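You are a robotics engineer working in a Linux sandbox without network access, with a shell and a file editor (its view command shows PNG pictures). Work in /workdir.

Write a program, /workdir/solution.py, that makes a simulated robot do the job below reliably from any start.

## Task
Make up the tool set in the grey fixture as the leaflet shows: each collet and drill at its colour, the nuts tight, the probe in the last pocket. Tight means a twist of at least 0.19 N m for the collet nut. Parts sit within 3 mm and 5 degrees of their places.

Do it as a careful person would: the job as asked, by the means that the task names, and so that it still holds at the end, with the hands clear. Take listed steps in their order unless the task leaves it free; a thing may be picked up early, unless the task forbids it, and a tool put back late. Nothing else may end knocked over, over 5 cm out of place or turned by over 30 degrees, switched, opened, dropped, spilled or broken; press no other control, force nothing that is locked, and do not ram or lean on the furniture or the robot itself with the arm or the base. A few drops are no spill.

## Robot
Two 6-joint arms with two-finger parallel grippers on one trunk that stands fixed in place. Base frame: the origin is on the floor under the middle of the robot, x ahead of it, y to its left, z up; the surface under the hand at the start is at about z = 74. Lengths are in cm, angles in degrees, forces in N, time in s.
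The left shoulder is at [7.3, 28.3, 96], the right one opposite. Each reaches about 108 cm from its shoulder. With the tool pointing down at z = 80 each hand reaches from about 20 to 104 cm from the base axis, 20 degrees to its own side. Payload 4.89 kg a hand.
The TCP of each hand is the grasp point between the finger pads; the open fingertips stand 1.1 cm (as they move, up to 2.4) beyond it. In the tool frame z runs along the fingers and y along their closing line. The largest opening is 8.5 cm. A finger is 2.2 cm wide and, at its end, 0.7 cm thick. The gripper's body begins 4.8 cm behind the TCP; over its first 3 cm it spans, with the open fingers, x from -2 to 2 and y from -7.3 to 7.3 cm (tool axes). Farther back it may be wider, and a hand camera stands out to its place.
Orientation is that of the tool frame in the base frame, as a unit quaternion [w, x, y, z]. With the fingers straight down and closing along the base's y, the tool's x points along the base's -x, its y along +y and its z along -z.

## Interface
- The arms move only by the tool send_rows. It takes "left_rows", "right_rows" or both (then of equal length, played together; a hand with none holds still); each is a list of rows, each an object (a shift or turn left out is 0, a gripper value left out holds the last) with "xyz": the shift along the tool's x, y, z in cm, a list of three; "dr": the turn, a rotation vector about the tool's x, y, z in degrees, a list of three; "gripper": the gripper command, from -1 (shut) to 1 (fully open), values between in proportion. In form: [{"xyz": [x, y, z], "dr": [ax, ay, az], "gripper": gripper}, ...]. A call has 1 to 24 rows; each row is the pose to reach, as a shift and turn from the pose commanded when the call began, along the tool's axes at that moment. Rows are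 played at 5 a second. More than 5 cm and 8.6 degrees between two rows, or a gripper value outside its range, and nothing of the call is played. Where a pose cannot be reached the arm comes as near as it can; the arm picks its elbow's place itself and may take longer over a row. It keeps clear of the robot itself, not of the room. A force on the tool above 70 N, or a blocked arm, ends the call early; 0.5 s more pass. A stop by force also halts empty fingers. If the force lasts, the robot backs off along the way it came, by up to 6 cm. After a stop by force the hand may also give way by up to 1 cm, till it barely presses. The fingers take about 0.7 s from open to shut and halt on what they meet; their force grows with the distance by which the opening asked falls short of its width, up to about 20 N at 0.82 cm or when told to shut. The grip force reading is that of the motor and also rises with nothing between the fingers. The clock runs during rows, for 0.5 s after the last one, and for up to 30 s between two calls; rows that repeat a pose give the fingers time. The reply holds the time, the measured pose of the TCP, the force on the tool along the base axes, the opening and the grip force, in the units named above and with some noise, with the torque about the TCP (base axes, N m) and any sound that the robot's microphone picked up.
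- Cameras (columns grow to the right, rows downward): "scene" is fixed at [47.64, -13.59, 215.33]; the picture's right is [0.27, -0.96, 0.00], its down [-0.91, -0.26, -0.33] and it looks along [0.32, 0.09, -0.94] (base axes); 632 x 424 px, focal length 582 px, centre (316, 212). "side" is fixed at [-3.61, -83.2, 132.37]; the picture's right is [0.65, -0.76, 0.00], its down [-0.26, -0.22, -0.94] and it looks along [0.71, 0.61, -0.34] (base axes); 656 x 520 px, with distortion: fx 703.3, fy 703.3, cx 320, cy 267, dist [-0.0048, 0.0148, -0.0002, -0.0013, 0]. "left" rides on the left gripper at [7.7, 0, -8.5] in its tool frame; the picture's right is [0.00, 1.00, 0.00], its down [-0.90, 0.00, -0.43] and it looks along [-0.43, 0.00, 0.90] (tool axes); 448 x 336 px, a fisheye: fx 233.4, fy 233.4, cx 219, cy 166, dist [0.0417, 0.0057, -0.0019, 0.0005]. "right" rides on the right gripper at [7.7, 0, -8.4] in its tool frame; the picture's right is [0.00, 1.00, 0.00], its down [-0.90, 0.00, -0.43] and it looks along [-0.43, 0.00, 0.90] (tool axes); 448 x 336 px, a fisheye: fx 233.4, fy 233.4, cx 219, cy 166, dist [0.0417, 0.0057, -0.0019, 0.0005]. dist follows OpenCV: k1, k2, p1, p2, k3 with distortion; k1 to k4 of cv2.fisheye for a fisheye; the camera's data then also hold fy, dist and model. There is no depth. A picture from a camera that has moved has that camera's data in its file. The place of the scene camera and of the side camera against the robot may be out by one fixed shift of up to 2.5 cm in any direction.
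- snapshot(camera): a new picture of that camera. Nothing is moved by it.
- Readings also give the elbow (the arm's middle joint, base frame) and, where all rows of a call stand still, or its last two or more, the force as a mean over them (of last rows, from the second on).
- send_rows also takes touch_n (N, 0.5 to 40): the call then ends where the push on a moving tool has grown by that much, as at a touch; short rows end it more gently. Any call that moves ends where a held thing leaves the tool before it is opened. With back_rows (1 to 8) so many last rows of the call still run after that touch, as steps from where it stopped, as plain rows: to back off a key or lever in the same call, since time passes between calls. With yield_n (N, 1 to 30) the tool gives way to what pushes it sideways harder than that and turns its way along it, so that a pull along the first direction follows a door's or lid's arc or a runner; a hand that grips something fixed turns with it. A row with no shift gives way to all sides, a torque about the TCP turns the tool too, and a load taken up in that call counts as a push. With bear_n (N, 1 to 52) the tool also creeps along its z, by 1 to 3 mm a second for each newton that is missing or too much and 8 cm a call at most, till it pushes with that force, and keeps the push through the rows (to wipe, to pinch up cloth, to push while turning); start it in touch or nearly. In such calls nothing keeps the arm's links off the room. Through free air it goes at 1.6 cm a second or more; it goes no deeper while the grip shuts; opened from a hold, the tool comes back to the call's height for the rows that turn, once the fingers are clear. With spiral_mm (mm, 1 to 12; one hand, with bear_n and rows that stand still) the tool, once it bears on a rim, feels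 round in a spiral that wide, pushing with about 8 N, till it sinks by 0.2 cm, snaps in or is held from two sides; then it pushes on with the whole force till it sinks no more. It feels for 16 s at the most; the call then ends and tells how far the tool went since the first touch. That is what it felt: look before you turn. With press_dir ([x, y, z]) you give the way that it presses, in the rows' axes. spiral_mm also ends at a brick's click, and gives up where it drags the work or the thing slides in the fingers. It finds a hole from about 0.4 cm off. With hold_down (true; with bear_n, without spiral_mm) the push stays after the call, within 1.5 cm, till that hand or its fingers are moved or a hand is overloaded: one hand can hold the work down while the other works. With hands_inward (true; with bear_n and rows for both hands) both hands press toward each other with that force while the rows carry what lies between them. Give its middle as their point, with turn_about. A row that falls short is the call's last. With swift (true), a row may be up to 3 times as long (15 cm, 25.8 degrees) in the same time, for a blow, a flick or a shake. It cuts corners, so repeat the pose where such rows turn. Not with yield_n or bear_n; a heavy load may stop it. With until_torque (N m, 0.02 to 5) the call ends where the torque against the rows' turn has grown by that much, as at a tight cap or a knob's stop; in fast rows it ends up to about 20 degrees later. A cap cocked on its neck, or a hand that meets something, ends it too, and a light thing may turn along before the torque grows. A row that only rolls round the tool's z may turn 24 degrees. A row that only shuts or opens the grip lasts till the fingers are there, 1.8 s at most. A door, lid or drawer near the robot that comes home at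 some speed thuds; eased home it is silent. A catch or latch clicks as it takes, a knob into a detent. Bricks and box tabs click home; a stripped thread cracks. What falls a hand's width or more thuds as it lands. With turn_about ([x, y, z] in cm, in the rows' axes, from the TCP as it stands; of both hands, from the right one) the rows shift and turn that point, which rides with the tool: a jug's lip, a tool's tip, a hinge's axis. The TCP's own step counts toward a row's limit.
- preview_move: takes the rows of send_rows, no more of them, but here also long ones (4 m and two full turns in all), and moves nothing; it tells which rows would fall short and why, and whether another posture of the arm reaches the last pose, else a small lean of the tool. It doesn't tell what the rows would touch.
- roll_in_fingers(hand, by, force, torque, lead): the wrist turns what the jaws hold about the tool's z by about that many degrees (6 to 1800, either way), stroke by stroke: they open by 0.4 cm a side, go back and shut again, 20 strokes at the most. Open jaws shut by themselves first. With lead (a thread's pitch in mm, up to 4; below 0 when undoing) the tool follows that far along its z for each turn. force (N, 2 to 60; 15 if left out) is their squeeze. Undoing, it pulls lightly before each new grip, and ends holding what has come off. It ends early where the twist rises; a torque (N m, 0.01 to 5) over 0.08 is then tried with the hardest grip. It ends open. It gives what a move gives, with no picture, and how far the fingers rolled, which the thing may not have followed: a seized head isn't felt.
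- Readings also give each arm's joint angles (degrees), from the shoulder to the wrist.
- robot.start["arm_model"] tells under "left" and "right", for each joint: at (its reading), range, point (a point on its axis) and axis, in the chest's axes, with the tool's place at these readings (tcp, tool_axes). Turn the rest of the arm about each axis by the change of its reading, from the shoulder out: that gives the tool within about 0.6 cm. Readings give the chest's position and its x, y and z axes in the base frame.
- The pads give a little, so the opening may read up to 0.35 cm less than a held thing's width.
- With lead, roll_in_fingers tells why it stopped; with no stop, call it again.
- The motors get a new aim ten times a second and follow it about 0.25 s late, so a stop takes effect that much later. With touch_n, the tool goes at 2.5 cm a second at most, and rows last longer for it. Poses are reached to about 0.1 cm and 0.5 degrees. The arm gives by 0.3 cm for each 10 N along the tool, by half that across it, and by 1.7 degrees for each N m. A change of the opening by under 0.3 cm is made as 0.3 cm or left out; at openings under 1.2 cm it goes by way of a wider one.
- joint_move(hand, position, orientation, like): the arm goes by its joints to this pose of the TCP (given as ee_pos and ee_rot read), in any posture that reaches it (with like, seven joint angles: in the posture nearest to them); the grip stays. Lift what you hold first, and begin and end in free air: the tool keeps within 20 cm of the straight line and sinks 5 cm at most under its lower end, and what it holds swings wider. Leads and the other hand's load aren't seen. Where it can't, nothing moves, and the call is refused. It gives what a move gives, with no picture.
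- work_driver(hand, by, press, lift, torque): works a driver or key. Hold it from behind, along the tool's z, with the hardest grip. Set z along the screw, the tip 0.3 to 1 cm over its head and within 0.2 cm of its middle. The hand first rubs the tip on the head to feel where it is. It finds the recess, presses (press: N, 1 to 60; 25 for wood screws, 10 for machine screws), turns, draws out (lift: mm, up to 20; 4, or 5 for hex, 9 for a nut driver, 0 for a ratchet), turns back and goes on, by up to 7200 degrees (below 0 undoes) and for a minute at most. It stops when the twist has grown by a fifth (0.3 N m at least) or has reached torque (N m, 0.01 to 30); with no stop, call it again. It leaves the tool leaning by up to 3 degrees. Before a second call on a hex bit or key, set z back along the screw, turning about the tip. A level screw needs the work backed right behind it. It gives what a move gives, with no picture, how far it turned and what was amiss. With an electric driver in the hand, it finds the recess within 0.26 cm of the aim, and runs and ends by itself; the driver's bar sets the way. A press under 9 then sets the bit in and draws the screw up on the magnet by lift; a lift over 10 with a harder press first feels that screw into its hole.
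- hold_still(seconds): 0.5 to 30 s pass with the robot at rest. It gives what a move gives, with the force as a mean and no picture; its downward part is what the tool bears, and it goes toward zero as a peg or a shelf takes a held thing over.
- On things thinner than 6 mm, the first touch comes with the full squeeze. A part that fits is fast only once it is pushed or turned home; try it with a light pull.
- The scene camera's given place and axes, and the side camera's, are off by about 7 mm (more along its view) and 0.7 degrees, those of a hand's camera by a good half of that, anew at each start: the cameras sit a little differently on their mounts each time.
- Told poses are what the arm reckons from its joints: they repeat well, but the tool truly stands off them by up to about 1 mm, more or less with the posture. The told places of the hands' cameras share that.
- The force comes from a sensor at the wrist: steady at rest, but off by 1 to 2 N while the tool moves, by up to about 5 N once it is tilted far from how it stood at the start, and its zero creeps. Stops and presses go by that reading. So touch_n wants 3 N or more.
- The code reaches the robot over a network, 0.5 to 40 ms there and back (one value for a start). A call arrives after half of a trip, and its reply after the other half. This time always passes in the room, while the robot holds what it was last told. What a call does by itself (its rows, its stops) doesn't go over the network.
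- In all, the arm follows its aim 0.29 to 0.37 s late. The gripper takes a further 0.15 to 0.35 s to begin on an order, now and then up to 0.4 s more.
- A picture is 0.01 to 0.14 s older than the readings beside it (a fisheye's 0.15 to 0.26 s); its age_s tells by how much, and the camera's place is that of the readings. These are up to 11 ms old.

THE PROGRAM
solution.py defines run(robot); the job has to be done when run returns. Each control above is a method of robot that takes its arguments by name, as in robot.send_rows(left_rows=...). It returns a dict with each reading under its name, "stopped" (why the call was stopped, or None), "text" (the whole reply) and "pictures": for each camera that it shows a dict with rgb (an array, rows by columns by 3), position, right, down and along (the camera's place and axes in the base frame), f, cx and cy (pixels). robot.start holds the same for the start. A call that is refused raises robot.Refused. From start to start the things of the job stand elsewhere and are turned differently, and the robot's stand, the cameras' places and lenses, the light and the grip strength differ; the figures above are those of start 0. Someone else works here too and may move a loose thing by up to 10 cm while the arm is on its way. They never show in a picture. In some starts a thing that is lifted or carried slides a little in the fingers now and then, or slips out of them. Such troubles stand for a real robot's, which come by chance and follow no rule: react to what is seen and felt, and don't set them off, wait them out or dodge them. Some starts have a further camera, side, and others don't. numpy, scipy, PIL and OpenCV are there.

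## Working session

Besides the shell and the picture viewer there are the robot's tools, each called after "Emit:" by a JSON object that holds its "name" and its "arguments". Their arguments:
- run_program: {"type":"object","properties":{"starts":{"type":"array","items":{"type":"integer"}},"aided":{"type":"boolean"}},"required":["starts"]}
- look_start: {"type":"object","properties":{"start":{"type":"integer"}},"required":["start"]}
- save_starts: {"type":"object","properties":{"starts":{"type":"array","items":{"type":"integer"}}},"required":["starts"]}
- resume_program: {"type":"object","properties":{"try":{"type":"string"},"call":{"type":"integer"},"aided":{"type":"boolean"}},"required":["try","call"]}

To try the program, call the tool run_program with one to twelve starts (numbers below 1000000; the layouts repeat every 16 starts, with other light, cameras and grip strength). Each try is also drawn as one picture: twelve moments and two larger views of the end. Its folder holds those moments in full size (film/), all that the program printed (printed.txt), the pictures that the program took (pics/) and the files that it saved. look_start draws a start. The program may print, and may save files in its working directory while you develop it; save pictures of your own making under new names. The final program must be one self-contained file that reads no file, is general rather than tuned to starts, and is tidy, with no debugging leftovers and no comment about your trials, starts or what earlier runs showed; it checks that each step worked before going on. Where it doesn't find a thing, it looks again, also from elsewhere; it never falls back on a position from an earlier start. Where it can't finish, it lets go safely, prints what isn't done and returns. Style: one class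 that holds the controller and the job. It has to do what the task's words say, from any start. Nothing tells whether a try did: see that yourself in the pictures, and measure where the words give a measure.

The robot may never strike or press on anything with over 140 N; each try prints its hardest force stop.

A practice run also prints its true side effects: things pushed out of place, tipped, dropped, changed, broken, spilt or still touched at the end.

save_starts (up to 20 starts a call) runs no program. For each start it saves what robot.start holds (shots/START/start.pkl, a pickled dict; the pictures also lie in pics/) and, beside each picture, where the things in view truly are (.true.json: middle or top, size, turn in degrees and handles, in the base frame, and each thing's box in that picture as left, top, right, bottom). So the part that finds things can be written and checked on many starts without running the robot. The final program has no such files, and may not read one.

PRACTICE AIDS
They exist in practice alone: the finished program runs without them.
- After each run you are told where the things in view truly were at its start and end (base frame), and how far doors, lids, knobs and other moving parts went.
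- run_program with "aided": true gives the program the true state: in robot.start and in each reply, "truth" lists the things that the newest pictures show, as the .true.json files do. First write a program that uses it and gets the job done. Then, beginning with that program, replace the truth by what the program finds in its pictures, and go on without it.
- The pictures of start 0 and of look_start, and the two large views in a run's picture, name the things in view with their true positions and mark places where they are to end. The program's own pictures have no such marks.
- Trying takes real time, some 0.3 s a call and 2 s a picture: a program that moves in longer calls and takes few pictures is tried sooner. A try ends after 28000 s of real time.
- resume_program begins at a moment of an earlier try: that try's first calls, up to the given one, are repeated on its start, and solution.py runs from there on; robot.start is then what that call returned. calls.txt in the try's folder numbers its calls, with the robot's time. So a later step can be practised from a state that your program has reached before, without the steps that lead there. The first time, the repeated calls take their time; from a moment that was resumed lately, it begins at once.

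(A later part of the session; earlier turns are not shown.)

```bash
cd /workdir; ls; ls dev runs shots/0 shots/0/pics; cat dev/x0.py; cat dev/cam.py
```

```text
dev
fx.py
mont.py
ortho.py
pics
runs
shots
solution.py
start0
v
dev:
cal.pkl
cal.py
cam.py
sheet.py
x0.py

runs:
002_start8
003_start0
004_start0
004_start13
004_start5
005_start0
005_start1
005_start15
005_start3
005_start4
005_start6
005_start7
005_start8
006_start0
007_start0
008_start0
009_start0
010_start0

shots/0:
pics
start.pkl

shots/0/pics:
000_left.json
000_left.png
000_left.true.json
000_right.json
000_right.png
000_right.true.json
000_scene.json
000_scene.png
000_scene.true.json
000_side.json
000_side.png
000_side.true.json
import numpy as np, cv2, pickle, time
from scipy.spatial.transform import Rotation as Rot
def rot(axis,deg): 
    a=np.asarray(axis,float); return Rot.from_rotvec(a/np.linalg.norm(a)*np.radians(deg)).as_matrix()
def toolR(az,tilt):
    # az: azimuth of tool +x (camera side) ; tilt>0 camera on top
    a=np.radians(az); t=np.radians(tilt)
    e=np.array([np.cos(a),np.sin(a),0]); up=np.array([0,0,1.])
    z=np.sin(t)*e-np.cos(t)*up; x=np.cos(t)*e+np.sin(t)*up
    return np.stack([x,np.cross(z,x),z],1)
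def ik(side,p,R,flip=False):
    s=1 if side=='left' else -1
    w=np.asarray(p)-24.2*R[:,2]-np.array([6,42*s,96])
    w=w*[1,s,1]; z=R[:,2]*[1,s,1]; x=R[:,0]*[1,s,1]
    r=np.hypot(w[0],w[1]); a=np.arctan2(w[1],w[0])+np.arcsin(13.35/r)
    e=np.array([np.cos(a),np.sin(a),0]); l=np.array([-np.sin(a),np.cos(a),0])
    q5=np.arccos(np.clip(-z@l,-1,1))*(-1 if flip else 1)
    d=np.cross(l,z)/-np.sin(q5)
    u=np.array([w@e-10*(d@e),w[2]-10*d[2]]); L=np.hypot(*u)
    c=(L*L-42.5**2-39.2**2)/(2*42.5*39.2)
    q3=np.arccos(np.clip(c,-1,1)); q1=np.arctan2(u[0],u[1])-np.arctan2(39.2*np.sin(q3),42.5+39.2*np.cos(q3))
    q4=q1+q3+np.pi/2-np.arctan2(d@e,d[2])
    q6=np.arctan2(np.cross(-d,x)@-z,-d@x)
    q=np.degrees([-a,q1,q3,q4,q5,q6]); q[3]=(q[3]+76)%360-76
    return q,81.7-L
class X:
    def __init__(s,robot):
        s.r=robot; s.last=robot.start; s.log=[]; s.cmd={h:s.meas(h) for h in('left','right')}; s.truth=robot.start.get('truth')
    def meas(s,h):
        q=s.last[h+'_ee_rot']; return np.array(s.last[h+'_ee_pos']),Rot.from_quat([*q[1:],q[0]]).as_matrix()
    def call(s,name,**k):
        t=time.time(); r=getattr(s.r,name)(**k)
        if 'left_ee_pos' in r: s.last=r
        s.dt=time.time()-t
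        return r
    def move(s,h,p,R=None,g=None,step=4.5,turn=8,hold=0,**k):
        p0,R0=s.cmd[h]; R=R0 if R is None else R; p=np.asarray(p,float)
        rv=Rot.from_matrix(R0.T@R).as_rotvec(degrees=True)
        n=max(1,int(np.ceil(max(np.linalg.norm(p-p0)/step,np.linalg.norm(rv)/turn))))
        P=[(p0+(p-p0)*i/n,R0@Rot.from_rotvec(rv*i/n,degrees=True).as_matrix()) for i in range(1,n+1)]
        P+=[P[-1]]*hold
        return s.path(h,P,g,**k)
    def path(s,h,P,g=None,**k):
        for i in range(0,len(P),24):
            p0,R0=s.cmd[h]
            rows=[dict(xyz=(R0.T@(p-p0)).tolist(),dr=Rot.from_matrix(R0.T@R).as_rotvec(degrees=True).tolist()) for p,R in P[i:i+24]]
            if g is not None:
                for r in rows: r['gripper']=g/4.25-1
            r=s.call('send_rows',**{h+'_rows':rows},**k)
            s.cmd[h]=P[i:i+24][-1]
            if r['stopped'] or 'bear_n' in k or 'yield_n' in k:
                s.cmd[h]=s.meas(h)
            if r['stopped']: print('STOP',r['stopped']); break
        return r
    def jm(s,h,p,R):
        q,m=ik(h,p,R); x=Rot.from_matrix(R).as_quat()
        r=s.call('joint_move',hand=h,position=list(map(float,p)),orientation=[x[3],*x[:3]],like=[q[0],q[1],0,*q[2:]])
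        s.cmd[h]=(np.array(p,float),R)
        print('jm',np.round(q,1),round(m,1),r[h+'_joint angles'],round(s.dt,1),r['t'],r['stopped'])
        return r
    def grip(s,h,g):
        return s.move(h,s.cmd[h][0],g=g,hold=2)
    def snap(s,c,tag=''):
        r=s.call('snapshot',camera=c)
        s.log.append(dict(tag=tag,cam=c,pic=dict(r['pictures'][c]),read={k:v for k,v in s.last.items() if k not in('pictures','truth')},truth=r.get('truth')))
        return r
    def st(s,h,tag=''):
        r=s.last; print(tag,'t',r['t'],'p',r[h+'_ee_pos'],'err',np.round(s.meas(h)[0]-s.cmd[h][0],2),'F',r[h+'_wrist_force'],'T',r[h+'_torque'],'w',r[h+'_grip_width'],r[h+'_grasp_force'],r['stopped'])
    def save(s): pickle.dump(s.log,open('log.pkl','wb'))
    def look(s,h,target,az,tilt,dist,tag=''):
        R=toolR(az,tilt); along=R@[-.43,0,.903]
        p=np.array(target)-dist*along-R@[7.7,0,-8.45]
        q,m=ik(h,p,R)
        if m<0.3 or abs(q[5])>174: print('unreach',tag,q,m); return
        q0=s.last[h+'_joint angles']
        if abs(q0[6]-q[5])>100: s.jm(h,p,R)
        else: s.move(h,p,R)
        s.move(h,p,R,hold=1); s.st(h,tag); print('  dt',round(s.dt,1),np.round(q,1),s.last[h+'_joint angles'])
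        s.snap(h,tag)
    def weigh(s,h,tag=''):
        s.call('hold_still',seconds=1); s.st(h,tag)
    def at(s,h,pt,R,d=1.0,**k):
        return s.move(h,np.array(pt,float)-d*R[:,2],R,**k)
import numpy as np,cv2,pickle
from scipy.spatial.transform import Rotation as Rot
def pose(read,h):
    q=read[h+'_ee_rot']; return np.array(read[h+'_ee_pos']),Rot.from_quat([*q[1:],q[0]]).as_matrix()
def campose(p): 
    return np.array(p['position']),Rot.from_matrix(np.stack([p['right'],p['down'],p['along']],1)).as_matrix()
def proj(p,P,c=None,R=None):
    if c is None: c,R=campose(p)
    Q=(P-c)@R
    if p.get('model')=='fisheye':
        r=np.hypot(Q[...,0],Q[...,1])+1e-9; t=np.arctan2(r,Q[...,2]); k=p['dist']; t2=t*t
        s=t*(1+t2*(k[0]+t2*(k[1]+t2*(k[2]+t2*k[3]))))/r
    else: s=1/Q[...,2]
    return np.stack([p['cx']+p['f']*s*Q[...,0],p['cy']+p['f']*s*Q[...,1]],-1)
def plane(p,o,a,b,ra,rb,s,c=None,R=None,grid=True):
    A,B=np.meshgrid(np.arange(*ra,1/s),np.arange(*rb,1/s))
    uv=proj(p,np.array(o)+A[...,None]*a+B[...,None]*b,c,R).astype('f4')
    im=cv2.remap(p['rgb'],uv[...,0],uv[...,1],cv2.INTER_CUBIC)
    if grid:
        for x in range(int(np.ceil(ra[0])),int(ra[1])+1):
            for y in range(int(np.ceil(rb[0])),int(rb[1])+1):
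                cv2.circle(im,(int(round((x-ra[0])*s)),int(round((y-rb[0])*s))),2 if x%5==0 or y%5==0 else 1,(255,0,255) if x==0 or y==0 else (0,255,255),-1)
    return im
from scipy.optimize import least_squares
def finger_mask(p,w):
    # tool-frame boxes projected with nominal mount
    C=np.array([[0,1,0],[-.9025,0,-.4308],[-.4308,0,.9025]]).T; c=np.array([7.68,0,-8.43])
    zp=-7.75+np.sqrt(5.75**2-(w/2-.57)**2)
    m=np.zeros(p['rgb'].shape[:2],'u1')
    for s in (1,-1):
        for quad,hx in (([(w/2,zp),(w/2,zp+4.45),(w/2+1.35,zp+4.45),(w/2+1.35,zp)],1.1),([(w/2,zp+.7),(w/2+3.2,zp),(7,-8),(0.7,-7.75)],1.95),([(0,-5),(4,-5),(4,-8),(0,-8)],2)):
            P=np.array([[x,s*y,z] for y,z in quad for x in(-hx,hx)])
            cv2.fillConvexPoly(m,cv2.convexHull(np.round(proj(p,P,c,C)).astype('i4')),1)
    return cv2.dilate(m,cv2.getStructuringElement(cv2.MORPH_ELLIPSE,(25,25)))
def samp(im,uv):
    sh=uv.shape[:-1]; uv=uv.reshape(-1,1,2).astype('f4') if uv.ndim==2 else uv.astype('f4')
    o=cv2.remap(im,uv,None,cv2.INTER_LINEAR,borderMode=cv2.BORDER_REPLICATE)
    return o.reshape(sh+im.shape[2:])
def corr(p,d):
    c,R=campose(p); return c+R@d[:3],R@Rot.from_rotvec(d[3:],degrees=True).as_matrix()
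```

```bash
cd /workdir; cat dev/cal.py; cat dev/sheet.py; cat solution.py | tail -80
```

```text
import sys; sys.path.insert(0,'dev')
from cam import *
def model(g):
    sp,r,hl,x0,x1=g; P=[];N=[]
    a=np.radians(np.r_[-48:49:8,132:229:8])
    for j in range(-2,3):
        n=np.c_[np.cos(a),np.sin(a),0*a]; P.append(n*r+[0,j*sp,0]); N.append(n)
    t=np.linspace(-.95,.95,50)
    P.append(np.c_[0*t+x1,t*hl,0*t]); N.append(np.tile([-1,0,0],(50,1)))
    t=np.array([j*sp+d for j in(-1.5,-.5,.5,1.5) for d in np.linspace(-1.8,1.8,8)])
    P.append(np.c_[0*t+x0,t,0*t]); N.append(np.tile([1,0,0],(len(t),1)))
    t=np.linspace(-3.5,3.5,12)
    for s in(1,-1): P.append(np.c_[t,0*t+s*hl,0*t]); N.append(np.tile([0,-s,0],(12,1)))
    return np.vstack(P),np.vstack(N)
def world(f,P): return P@Rot.from_euler('z',f[3],degrees=True).as_matrix().T+f[:3]
def coarse(p,F):
    s=5; im=plane(p,F,np.array([0,-1,0]),np.array([-1,0,0]),(-32,32),(-12,12),s,grid=False).astype('f4').min(2)
    k=np.zeros((51,215),'f4'); k[5:46,5:210]=1
    for j in range(5): cv2.circle(k,(25+41*j,25),8,0,-1)
    r=cv2.matchTemplate(im,k,cv2.TM_CCOEFF_NORMED); y,x=np.unravel_index(r.argmax(),r.shape)
    return np.array([F[0]+12-(y+25)/s,F[1]+32-(x+107)/s,F[2],0]),r.max()
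def calib(L,F,h,g,free=True,verbose=True):
    V=[l for l in L if l['tag']=='fix' and l['cam']==h]
    G=[cv2.GaussianBlur(l['pic']['rgb'].astype('f4').mean(2),(0,0),.6) for l in V]
    M=[finger_mask(l['pic'],8.5) for l in V]
    f=np.median([coarse(l['pic'],F)[0] for l in V],0)
    x=np.r_[np.zeros(6),f,g]
    for rng in (12,8,5,3,2,2):
        P,N=model(x[10:]); obs=[]
        for l,gi,m in zip(V,G,M):
            c,R=corr(l['pic'],x[:6]); u=proj(l['pic'],world(x[6:10],P),c,R)
            T=np.cross(N,[0,0,1]); t=proj(l['pic'],world(x[6:10],P+.01*T),c,R)-u; n=t[:,::-1]*[1,-1]; n/=np.linalg.norm(n,axis=1)[:,None]
            n*=np.sign(((proj(l['pic'],world(x[6:10],P+.01*N),c,R)-u)*n).sum(1))[:,None]
            ts=np.arange(-rng-1,rng+1.01,.25); pr=samp(gi,u[:,None]+ts[None,:,None]*n[:,None])
            d=pr[:,6:]-pr[:,:-6]; tt=ts[3:-3]; k=d.argmax(1); i=np.arange(len(k)); dm=d[i,k]
            w=np.clip(d-.5*dm[:,None],0,None)*(abs(tt[None]-tt[k][:,None])<2); off=(w*tt).sum(1)/(w.sum(1)+1e-9)
            ok=(dm>15)&(k>0)&(k<len(tt)-1)&(u>6).all(1)&(u<[442,330]).all(1)&(samp(m,u)==0)&(np.linalg.norm(t,axis=1)>.05)
            obs.append((ok,u+off[:,None]*n,n))
        def res(y,sep=False):
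            P,N=model(y[10:]); W=world(y[6:10],P); o=[]
            for l,(ok,q,n) in zip(V,obs):
                o.append(((proj(l['pic'],W[ok],*corr(l['pic'],y[:6]))-q[ok])*n[ok]).sum(1))
            if sep: return o
            return np.r_[np.concatenate(o),y[:6]*.3,(y[10:]-g)*(.1 if free and rng<5 else 100)]
        x=least_squares(res,x,loss='cauchy',f_scale=max(.4,rng/4)).x
    o=res(x,True)
    if verbose: print(h,np.round(x[:6],2),np.round(x[6:10],2),np.round(x[10:],3),'res',np.round([np.median(abs(a)) for a in o],2))
    return x
if __name__=='__main__':
    np.set_printoptions(linewidth=250,suppress=True); out={}
    for s in (0,5,13):
        L=pickle.load(open(f'runs/004_start{s}/log.pkl','rb')); F=np.array(open(f'runs/004_start{s}/out.txt').readline().strip('[]\n').split(),float)
        for h in('left','right'): out[s,h]=calib(L,F,h,np.array([8.2,1.7,20.5,-4,4]))
    pickle.dump(out,open('dev/cal.pkl','wb'))
import pickle,cv2,numpy as np,sys
L=pickle.load(open(sys.argv[1]+'/log.pkl','rb'))
idx=eval(sys.argv[2]); s=float(sys.argv[3]); nc=int(sys.argv[4])
ims=[]
for i in idx:
    if i>=len(L): break
    a=cv2.resize(L[i]['pic']['rgb'],(int(448*s),int(336*s)),interpolation=cv2.INTER_CUBIC)
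    cv2.putText(a,f"{i} {L[i]['tag']}",(5,20),0,.6,(255,255,0),2); ims.append(a)
while len(ims)%nc: ims.append(ims[0]*0)
cv2.imwrite('v/a.png',np.vstack([np.hstack(ims[k:k+nc]) for k in range(0,len(ims),nc)])[...,::-1])
        s.dt=time.time()-t
        return r
    def move(s,h,p,R=None,g=None,step=4.5,turn=8,hold=0,**k):
        p0,R0=s.cmd[h]; R=R0 if R is None else R; p=np.asarray(p,float)
        rv=Rot.from_matrix(R0.T@R).as_rotvec(degrees=True)
        n=max(1,int(np.ceil(max(np.linalg.norm(p-p0)/step,np.linalg.norm(rv)/turn))))
        P=[(p0+(p-p0)*i/n,R0@Rot.from_rotvec(rv*i/n,degrees=True).as_matrix()) for i in range(1,n+1)]
        P+=[P[-1]]*hold
        return s.path(h,P,g,**k)
    def path(s,h,P,g=None,**k):
        for i in range(0,len(P),24):
            p0,R0=s.cmd[h]
            rows=[dict(xyz=(R0.T@(p-p0)).tolist(),dr=Rot.from_matrix(R0.T@R).as_rotvec(degrees=True).tolist()) for p,R in P[i:i+24]]
            if g is not None:
                for r in rows: r['gripper']=g/4.25-1
            r=s.call('send_rows',**{h+'_rows':rows},**k)
            s.cmd[h]=P[i:i+24][-1]
            if r['stopped'] or 'bear_n' in k or 'yield_n' in k:
                s.cmd[h]=s.meas(h)
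            if r['stopped']: print('STOP',r['stopped']); break
        return r
    def jm(s,h,p,R):
        q,m=ik(h,p,R); x=Rot.from_matrix(R).as_quat()
        r=s.call('joint_move',hand=h,position=list(map(float,p)),orientation=[x[3],*x[:3]],like=[q[0],q[1],0,*q[2:]])
        s.cmd[h]=(np.array(p,float),R)
        print('jm',np.round(q,1),round(m,1),r[h+'_joint angles'],round(s.dt,1),r['t'],r['stopped'])
        return r
    def grip(s,h,g):
        return s.move(h,s.cmd[h][0],g=g,hold=2)
    def snap(s,c,tag=''):
        r=s.call('snapshot',camera=c)
        s.log.append(dict(tag=tag,cam=c,pic=dict(r['pictures'][c]),read={k:v for k,v in s.last.items() if k not in('pictures','truth')},truth=r.get('truth')))
        return r
    def st(s,h,tag=''):
        r=s.last; print(tag,'t',r['t'],'p',r[h+'_ee_pos'],'err',np.round(s.meas(h)[0]-s.cmd[h][0],2),'F',r[h+'_wrist_force'],'T',r[h+'_torque'],'w',r[h+'_grip_width'],r[h+'_grasp_force'],r['stopped'])
    def save(s): pickle.dump(s.log,open('log.pkl','wb'))
    def look(s,h,target,az,tilt,dist,tag=''):
        R=toolR(az,tilt); along=R@[-.43,0,.903]
        p=np.array(target)-dist*along-R@[7.7,0,-8.45]
        q,m=ik(h,p,R)
        if m<0.3 or abs(q[5])>174: print('unreach',tag,q,m); return
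        q0=s.last[h+'_joint angles']
        if abs(q0[6]-q[5])>100: s.jm(h,p,R)
        else: s.move(h,p,R)
        s.move(h,p,R,hold=1); s.st(h,tag); print('  dt',round(s.dt,1),np.round(q,1),s.last[h+'_joint angles'])
        s.snap(h,tag)
    def weigh(s,h,tag=''):
        s.call('hold_still',seconds=1); s.st(h,tag)
    def at(s,h,pt,R,d=1.0,**k):
        return s.move(h,np.array(pt,float)-d*R[:,2],R,**k)
def run(robot):
    import sys
    sys.stdout=open('out.txt','w')
    class W:
        def __getattr__(s,n): return getattr(robot,n)
    w=W(); w.start=robot.hold_still(seconds=.5)
    x=X(w); L='left'
    def tr(n):
        r=x.snap(L,n); print([ (t['name'][-6:],t['centre'],t['yaw'],t['tilt']) for t in r['truth'] if abs(t['centre'][0]-90)<2 and abs(t['centre'][1]-13)<2])
    R=toolR(-25,35); z=87.7
    x.at(L,[90,13,97],R,d=1.5); x.at(L,[90,13,z],R,d=1.5)
    P=lambda a:(np.array([90,13,z])-1.5*toolR(a,35)[:,2],toolR(a,35))
    x.weigh(L,'open -25'); x.path(L,[P(a) for a in np.linspace(-25,-85,9)[1:]]); x.weigh(L,'open -85'); x.path(L,[P(a) for a in np.linspace(-85,-25,9)[1:]])
    n=0
    for k in range(20):
        x.grip(L,0)
        r=x.path(L,[P(a) for a in np.linspace(-25,-85,9)[1:]],until_torque=.14)
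        x.st(L,f'stroke {k} {z:.2f}')
        if r['stopped']:
            print(r['text'][:300],[k for k in r if 'left' not in k and 'right' not in k]); n+=1
            x.weigh(L,'held'); a0=np.degrees(np.arctan2(*x.meas(L)[1][1::-1,0])); print(a0)
            for a in a0-np.array([2,4,8,14,24]):
                x.path(L,[P(a)]); x.weigh(L,f'  more {a:.0f}')
            tr('tight')
        x.grip(L,5.4); x.weigh(L,'open')
        z-=.025
        x.at(L,[90,13,z],R,d=1.5) if 0 else x.path(L,[P(a) for a in np.linspace(np.degrees(np.arctan2(*x.cmd[L][1][1::-1,0])),-25,12)[1:]])
        if n>=2: break
    x.grip(L,6); x.move(L,x.cmd[L][0]+[0,0,9]); x.look(L,[90,13,89],-40,65,19,'nut'); tr('end')
    x.save()
```

View /workdir/start0/pics/000_scene.png

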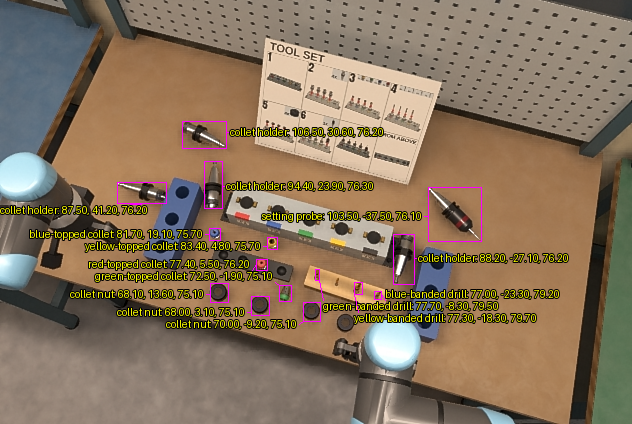

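```bash
cd /workdir; cat mont.py | head -30; ls v; python3 - <<'E'
import json,glob
for s in range(16):
    T={}
    for f in sorted(glob.glob(f'shots/{s}/pics/*.true.json')):
        d=json.load(open(f))
        d=d if isinstance(d,list) else d.get('things',d)
        for t in d:
            T[(t['name'],tuple(round(x) for x in t['centre']))]=t
    print(s,'; '.join(f"{k[0].replace('collet holder','H').replace('setting probe','P').replace('collet nut','N').replace('-topped collet','C').replace('-banded drill','D')} {t['centre'][0]:.0f},{t['centre'][1]:.0f},{t['centre'][2]:.1f}"+(f" t{t.get('tilt',0):.0f}" if t.get('tilt',0)>2 else '') for k,t in sorted(T.items())))
E
```

```text
import pickle,cv2,numpy as np,sys,json
S={i:pickle.load(open(f'shots/{i}/start.pkl','rb')) for i in range(16)}
def up(a,s): return cv2.resize(a,None,fx=s,fy=s,interpolation=cv2.INTER_CUBIC)
for cam in ['scene','side']:
  for k in range(4):
    ims=[]
    for i in range(4*k,4*k+4):
        a=S[i]['pictures'][cam]['rgb']
        T=json.load(open(f'shots/{i}/pics/000_{cam}.true.json'))['things']
        b=np.array([t['box'] for t in T if 'box' in t])
        x0,y0=b[:,:2].min(0)-25; x1,y1=b[:,2:].max(0)+25
        x0=max(x0,0);y0=max(y0,0)
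        c=a[y0:y1,x0:x1]
        s=min(900/c.shape[1],600/c.shape[0])
        c=up(c,s)
        o=np.zeros((602,902,3),np.uint8); o[:c.shape[0],:c.shape[1]]=c
        cv2.putText(o,str(i),(5,30),0,1,(255,255,0),2)
        ims.append(o)
    cv2.imwrite(f'v/{cam}{k}.png',np.vstack([np.hstack(ims[:2]),np.hstack(ims[2:])])[...,::-1])
for i in range(16):
    al={}
    for cam in ['scene','side','left','right']:
        for t in json.load(open(f'shots/{i}/pics/000_{cam}.true.json'))['things']:
            al[(t['name'],tuple(t['centre']))]=t
    print('==',i)
    for k in sorted(al):
        t=al[k]; print('  ',t['name'][:14],t['centre'],t['yaw'],t['tilt'], end=';')
    print()
a.png
leaf.png
leaf2.png
o.png
scene0.png
scene1.png
scene2.png
scene3.png
side0.png
side1.png
side2.png
side3.png
0 blueD 77,-23,79.2; blueC 82,19,75.7; H 88,-27,76.2 t90; H 88,41,76.2 t90; H 94,24,76.3 t90; H 106,31,76.2 t90; N 68,3,75.1; N 68,14,75.1; N 70,-9,75.1; greenD 78,-8,79.5; greenC 72,-2,75.1 t83; redD 78,-13,79.0; redC 77,6,76.2; P 104,-38,76.1 t92; yellowD 77,-18,79.7; yellowC 83,5,75.7
1 blueD 85,-18,79.2; blueC 87,22,75.7; H 75,26,76.2 t90; H 81,44,76.2 t90; H 83,-42,76.2 t90; H 96,28,76.1 t75; N 70,6,75.1; N 71,-6,75.1; N 71,17,75.1; greenD 84,-2,79.5; greenC 74,0,75.7; redD 84,-8,79.0; redC 82,12,76.2; P 102,-39,76.1 t92; yellowD 84,-12,79.7; yellowC 77,6,75.7
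2 blueD 78,-31,79.2; blueC 79,18,75.7; H 63,22,76.2 t90; H 78,-52,76.2 t90; H 83,35,76.2 t90; H 90,17,76.2 t90; N 67,-5,75.1; N 68,4,75.1; N 70,-14,75.1; greenD 81,-16,79.5; greenC 79,-9,75.7; redD 80,-21,79.0; redC 83,-1,75.7; P 96,-41,76.1 t92; yellowD 79,-26,79.7; yellowC 84,5,75.7
3 blueD 82,-48,79.2; blueC 88,-4,75.7; H 74,-2,76.2 t90; H 77,-49,76.2 t90; H 83,19,76.2 t90; H 103,-19,76.2 t90; N 67,-31,75.1; N 72,-9,75.1; N 76,-34,75.1; greenD 82,-33,79.5; greenC 78,-18,75.7; redD 82,-38,79.0; redC 87,-15,75.7; P 83,-54,76.6 t81; yellowD 82,-43,79.7; yellowC 78,-8,75.7
4 blueD 82,-21,79.2; blueC 79,29,75.7; H 83,-42,76.2 t90; H 85,39,80.6 t9; H 87,51,76.2 t90; H 101,21,76.2 t90; N 70,-2,75.1; N 73,8,75.1; N 73,20,75.1; greenD 82,-6,79.5; greenC 85,1,75.7; redD 82,-11,79.0; redC 81,10,76.2; P 95,-24,76.2 t94; yellowD 82,-16,79.7; yellowC 81,15,76.2
5 blueD 78,-19,79.2; blueC 84,28,75.7; H 65,29,76.2 t90; H 69,45,76.2 t90; H 76,-45,76.2 t90; H 85,43,76.2 t90; N 66,4,75.1; N 67,-3,75.1; N 70,12,75.1; greenD 78,-4,79.5; greenC 77,2,75.1 t83; redD 78,-9,79.0; redC 82,13,75.7; P 104,-33,76.1 t92; yellowD 78,-14,79.7; yellowC 72,23,75.7
6 blueD 76,-24,79.2; blueC 82,18,75.7; H 69,42,76.2 t90; H 71,-44,76.2 t90; H 82,38,76.0 t75; H 102,39,76.2 t90; N 66,-7,75.1; N 66,3,75.1; N 66,12,75.1; greenD 79,-9,79.5; greenC 75,4,76.2; redD 78,-14,79.0; redC 81,4,75.7; P 96,-28,76.2 t94; yellowD 77,-19,79.7; yellowC 71,14,75.1 t83
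7 blueD 78,-29,79.2; blueC 81,13,75.7; H 71,18,76.2 t90; H 92,18,76.2 t90; H 95,32,76.2 t90; H 100,-38,76.1 t86; N 66,9,75.1; N 69,-13,75.1; N 69,-5,75.1; greenD 78,-14,79.5; greenC 84,-5,75.7; redD 78,-19,79.0; redC 84,7,75.7; P 91,-32,76.2 t93; yellowD 78,-24,79.7; yellowC 73,9,75.7
8 blueD 76,-25,79.2; blueC 84,22,75.7; H 65,31,76.2 t90; H 77,34,80.5 t10; H 98,-34,76.2 t90; H 100,26,76.2 t90; N 64,11,75.1; N 66,3,75.1; N 68,-5,75.1; greenD 78,-10,79.5; greenC 82,0,75.7; redD 77,-15,79.0; redC 75,-4,75.7; P 81,-33,83.9; yellowD 77,-20,79.7; yellowC 79,22,75.7
9 blueD 76,-25,79.2; blueC 83,9,75.7; H 68,16,76.2 t90; H 72,37,76.2 t90; H 99,-36,76.2 t90; H 102,26,76.2 t90; N 64,2,75.1; N 68,-12,75.1; N 69,-4,75.1; greenD 76,-10,79.5; greenC 83,-5,75.7; redD 76,-15,79.0; redC 83,3,75.7; P 91,-50,76.1 t92; yellowD 76,-20,79.7; yellowC 76,9,76.2
10 blueD 78,-22,79.2; blueC 74,12,75.7; H 62,21,76.2 t90; H 80,-44,76.2 t90; H 87,37,76.2 t90; H 89,22,76.2 t90; N 66,9,75.1; N 68,-9,75.1; N 70,2,75.1; greenD 81,-8,79.5; greenC 78,2,76.2; redD 80,-12,79.0; redC 84,4,75.7; P 102,-37,76.1 t92; yellowD 79,-17,79.7; yellowC 82,9,75.7
11 blueD 77,-27,79.2; blueC 70,12,75.7; H 67,31,76.2 t90; H 81,-45,76.2 t90; H 85,40,76.2 t90; H 99,38,76.2 t90; N 67,2,75.1; N 67,19,75.1; N 69,-8,75.1; greenD 76,-12,79.5; greenC 83,4,75.7; redD 77,-17,79.0; redC 76,-4,75.7; P 91,-27,76.1 t92; yellowD 77,-22,79.7; yellowC 82,17,75.7
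12 blueD 78,-23,79.2; blueC 84,22,75.7; H 65,27,76.2 t90; H 68,-44,76.2 t90; H 84,40,76.2 t90; H 102,31,76.2 t90; N 66,7,75.1; N 69,-9,75.1; N 70,14,75.1; greenD 78,-8,79.5; greenC 83,2,75.7; redD 78,-13,79.0; redC 66,1,75.7; P 90,-28,76.1 t92; yellowD 78,-18,79.7; yellowC 78,12,76.2
13 blueD 75,-15,79.2; blueC 71,30,75.7; H 67,38,76.2 t90; H 83,-38,76.2 t90; H 96,45,76.2 t90; H 102,24,76.0 t75; N 67,23,75.1; N 68,-1,75.1; N 69,14,75.1; greenD 77,0,79.5; greenC 77,14,76.2; redD 77,-5,79.0; redC 77,18,76.2; P 100,-28,76.1 t92; yellowD 76,-10,79.7; yellowC 82,19,75.7
14 blueD 81,-37,79.2; blueC 72,9,75.7; H 67,22,76.2 t90; H 75,33,76.2 t90; H 82,-55,76.2 t90; H 100,15,76.2 t90; N 66,2,75.1; N 68,-10,75.1; N 70,-18,75.1; greenD 80,-22,79.5; greenC 80,-13,75.7; redD 80,-27,79.0; redC 73,-8,75.7; P 103,-47,76.1 t92; yellowD 81,-32,79.7; yellowC 82,-1,75.7
15 blueD 83,-11,79.2; blueC 88,30,75.7; H 68,35,76.2 t90; H 74,-22,76.2 t90; H 78,49,80.2; H 85,51,76.2 t90; N 71,21,75.1; N 72,12,75.1; N 74,3,75.1; greenD 82,4,79.5; greenC 88,10,75.7; redD 82,-1,79.0; redC 77,20,75.7; P 104,-25,76.1 t92; yellowD 83,-6,79.7; yellowC 88,18,75.7
```

```bash
cd /workdir; python3 - <<'E'
import cv2,numpy as np
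for part in range(2):
    ims=[]
    for s in range(8*part,8*part+8):
        a=cv2.imread(f'shots/{s}/pics/000_scene.png'); a=cv2.resize(a[60:400,60:580],None,fx=1.15,fy=1.15,interpolation=cv2.INTER_CUBIC)
        cv2.putText(a,str(s),(5,25),0,.9,(0,255,255),2); ims.append(a)
    ims.append(ims[0]*0)
    cv2.imwrite(f'v/all{part}.png',np.vstack([np.hstack(ims[k:k+3]) for k in range(0,9,3)]))
E
```

```text
(no output)
```

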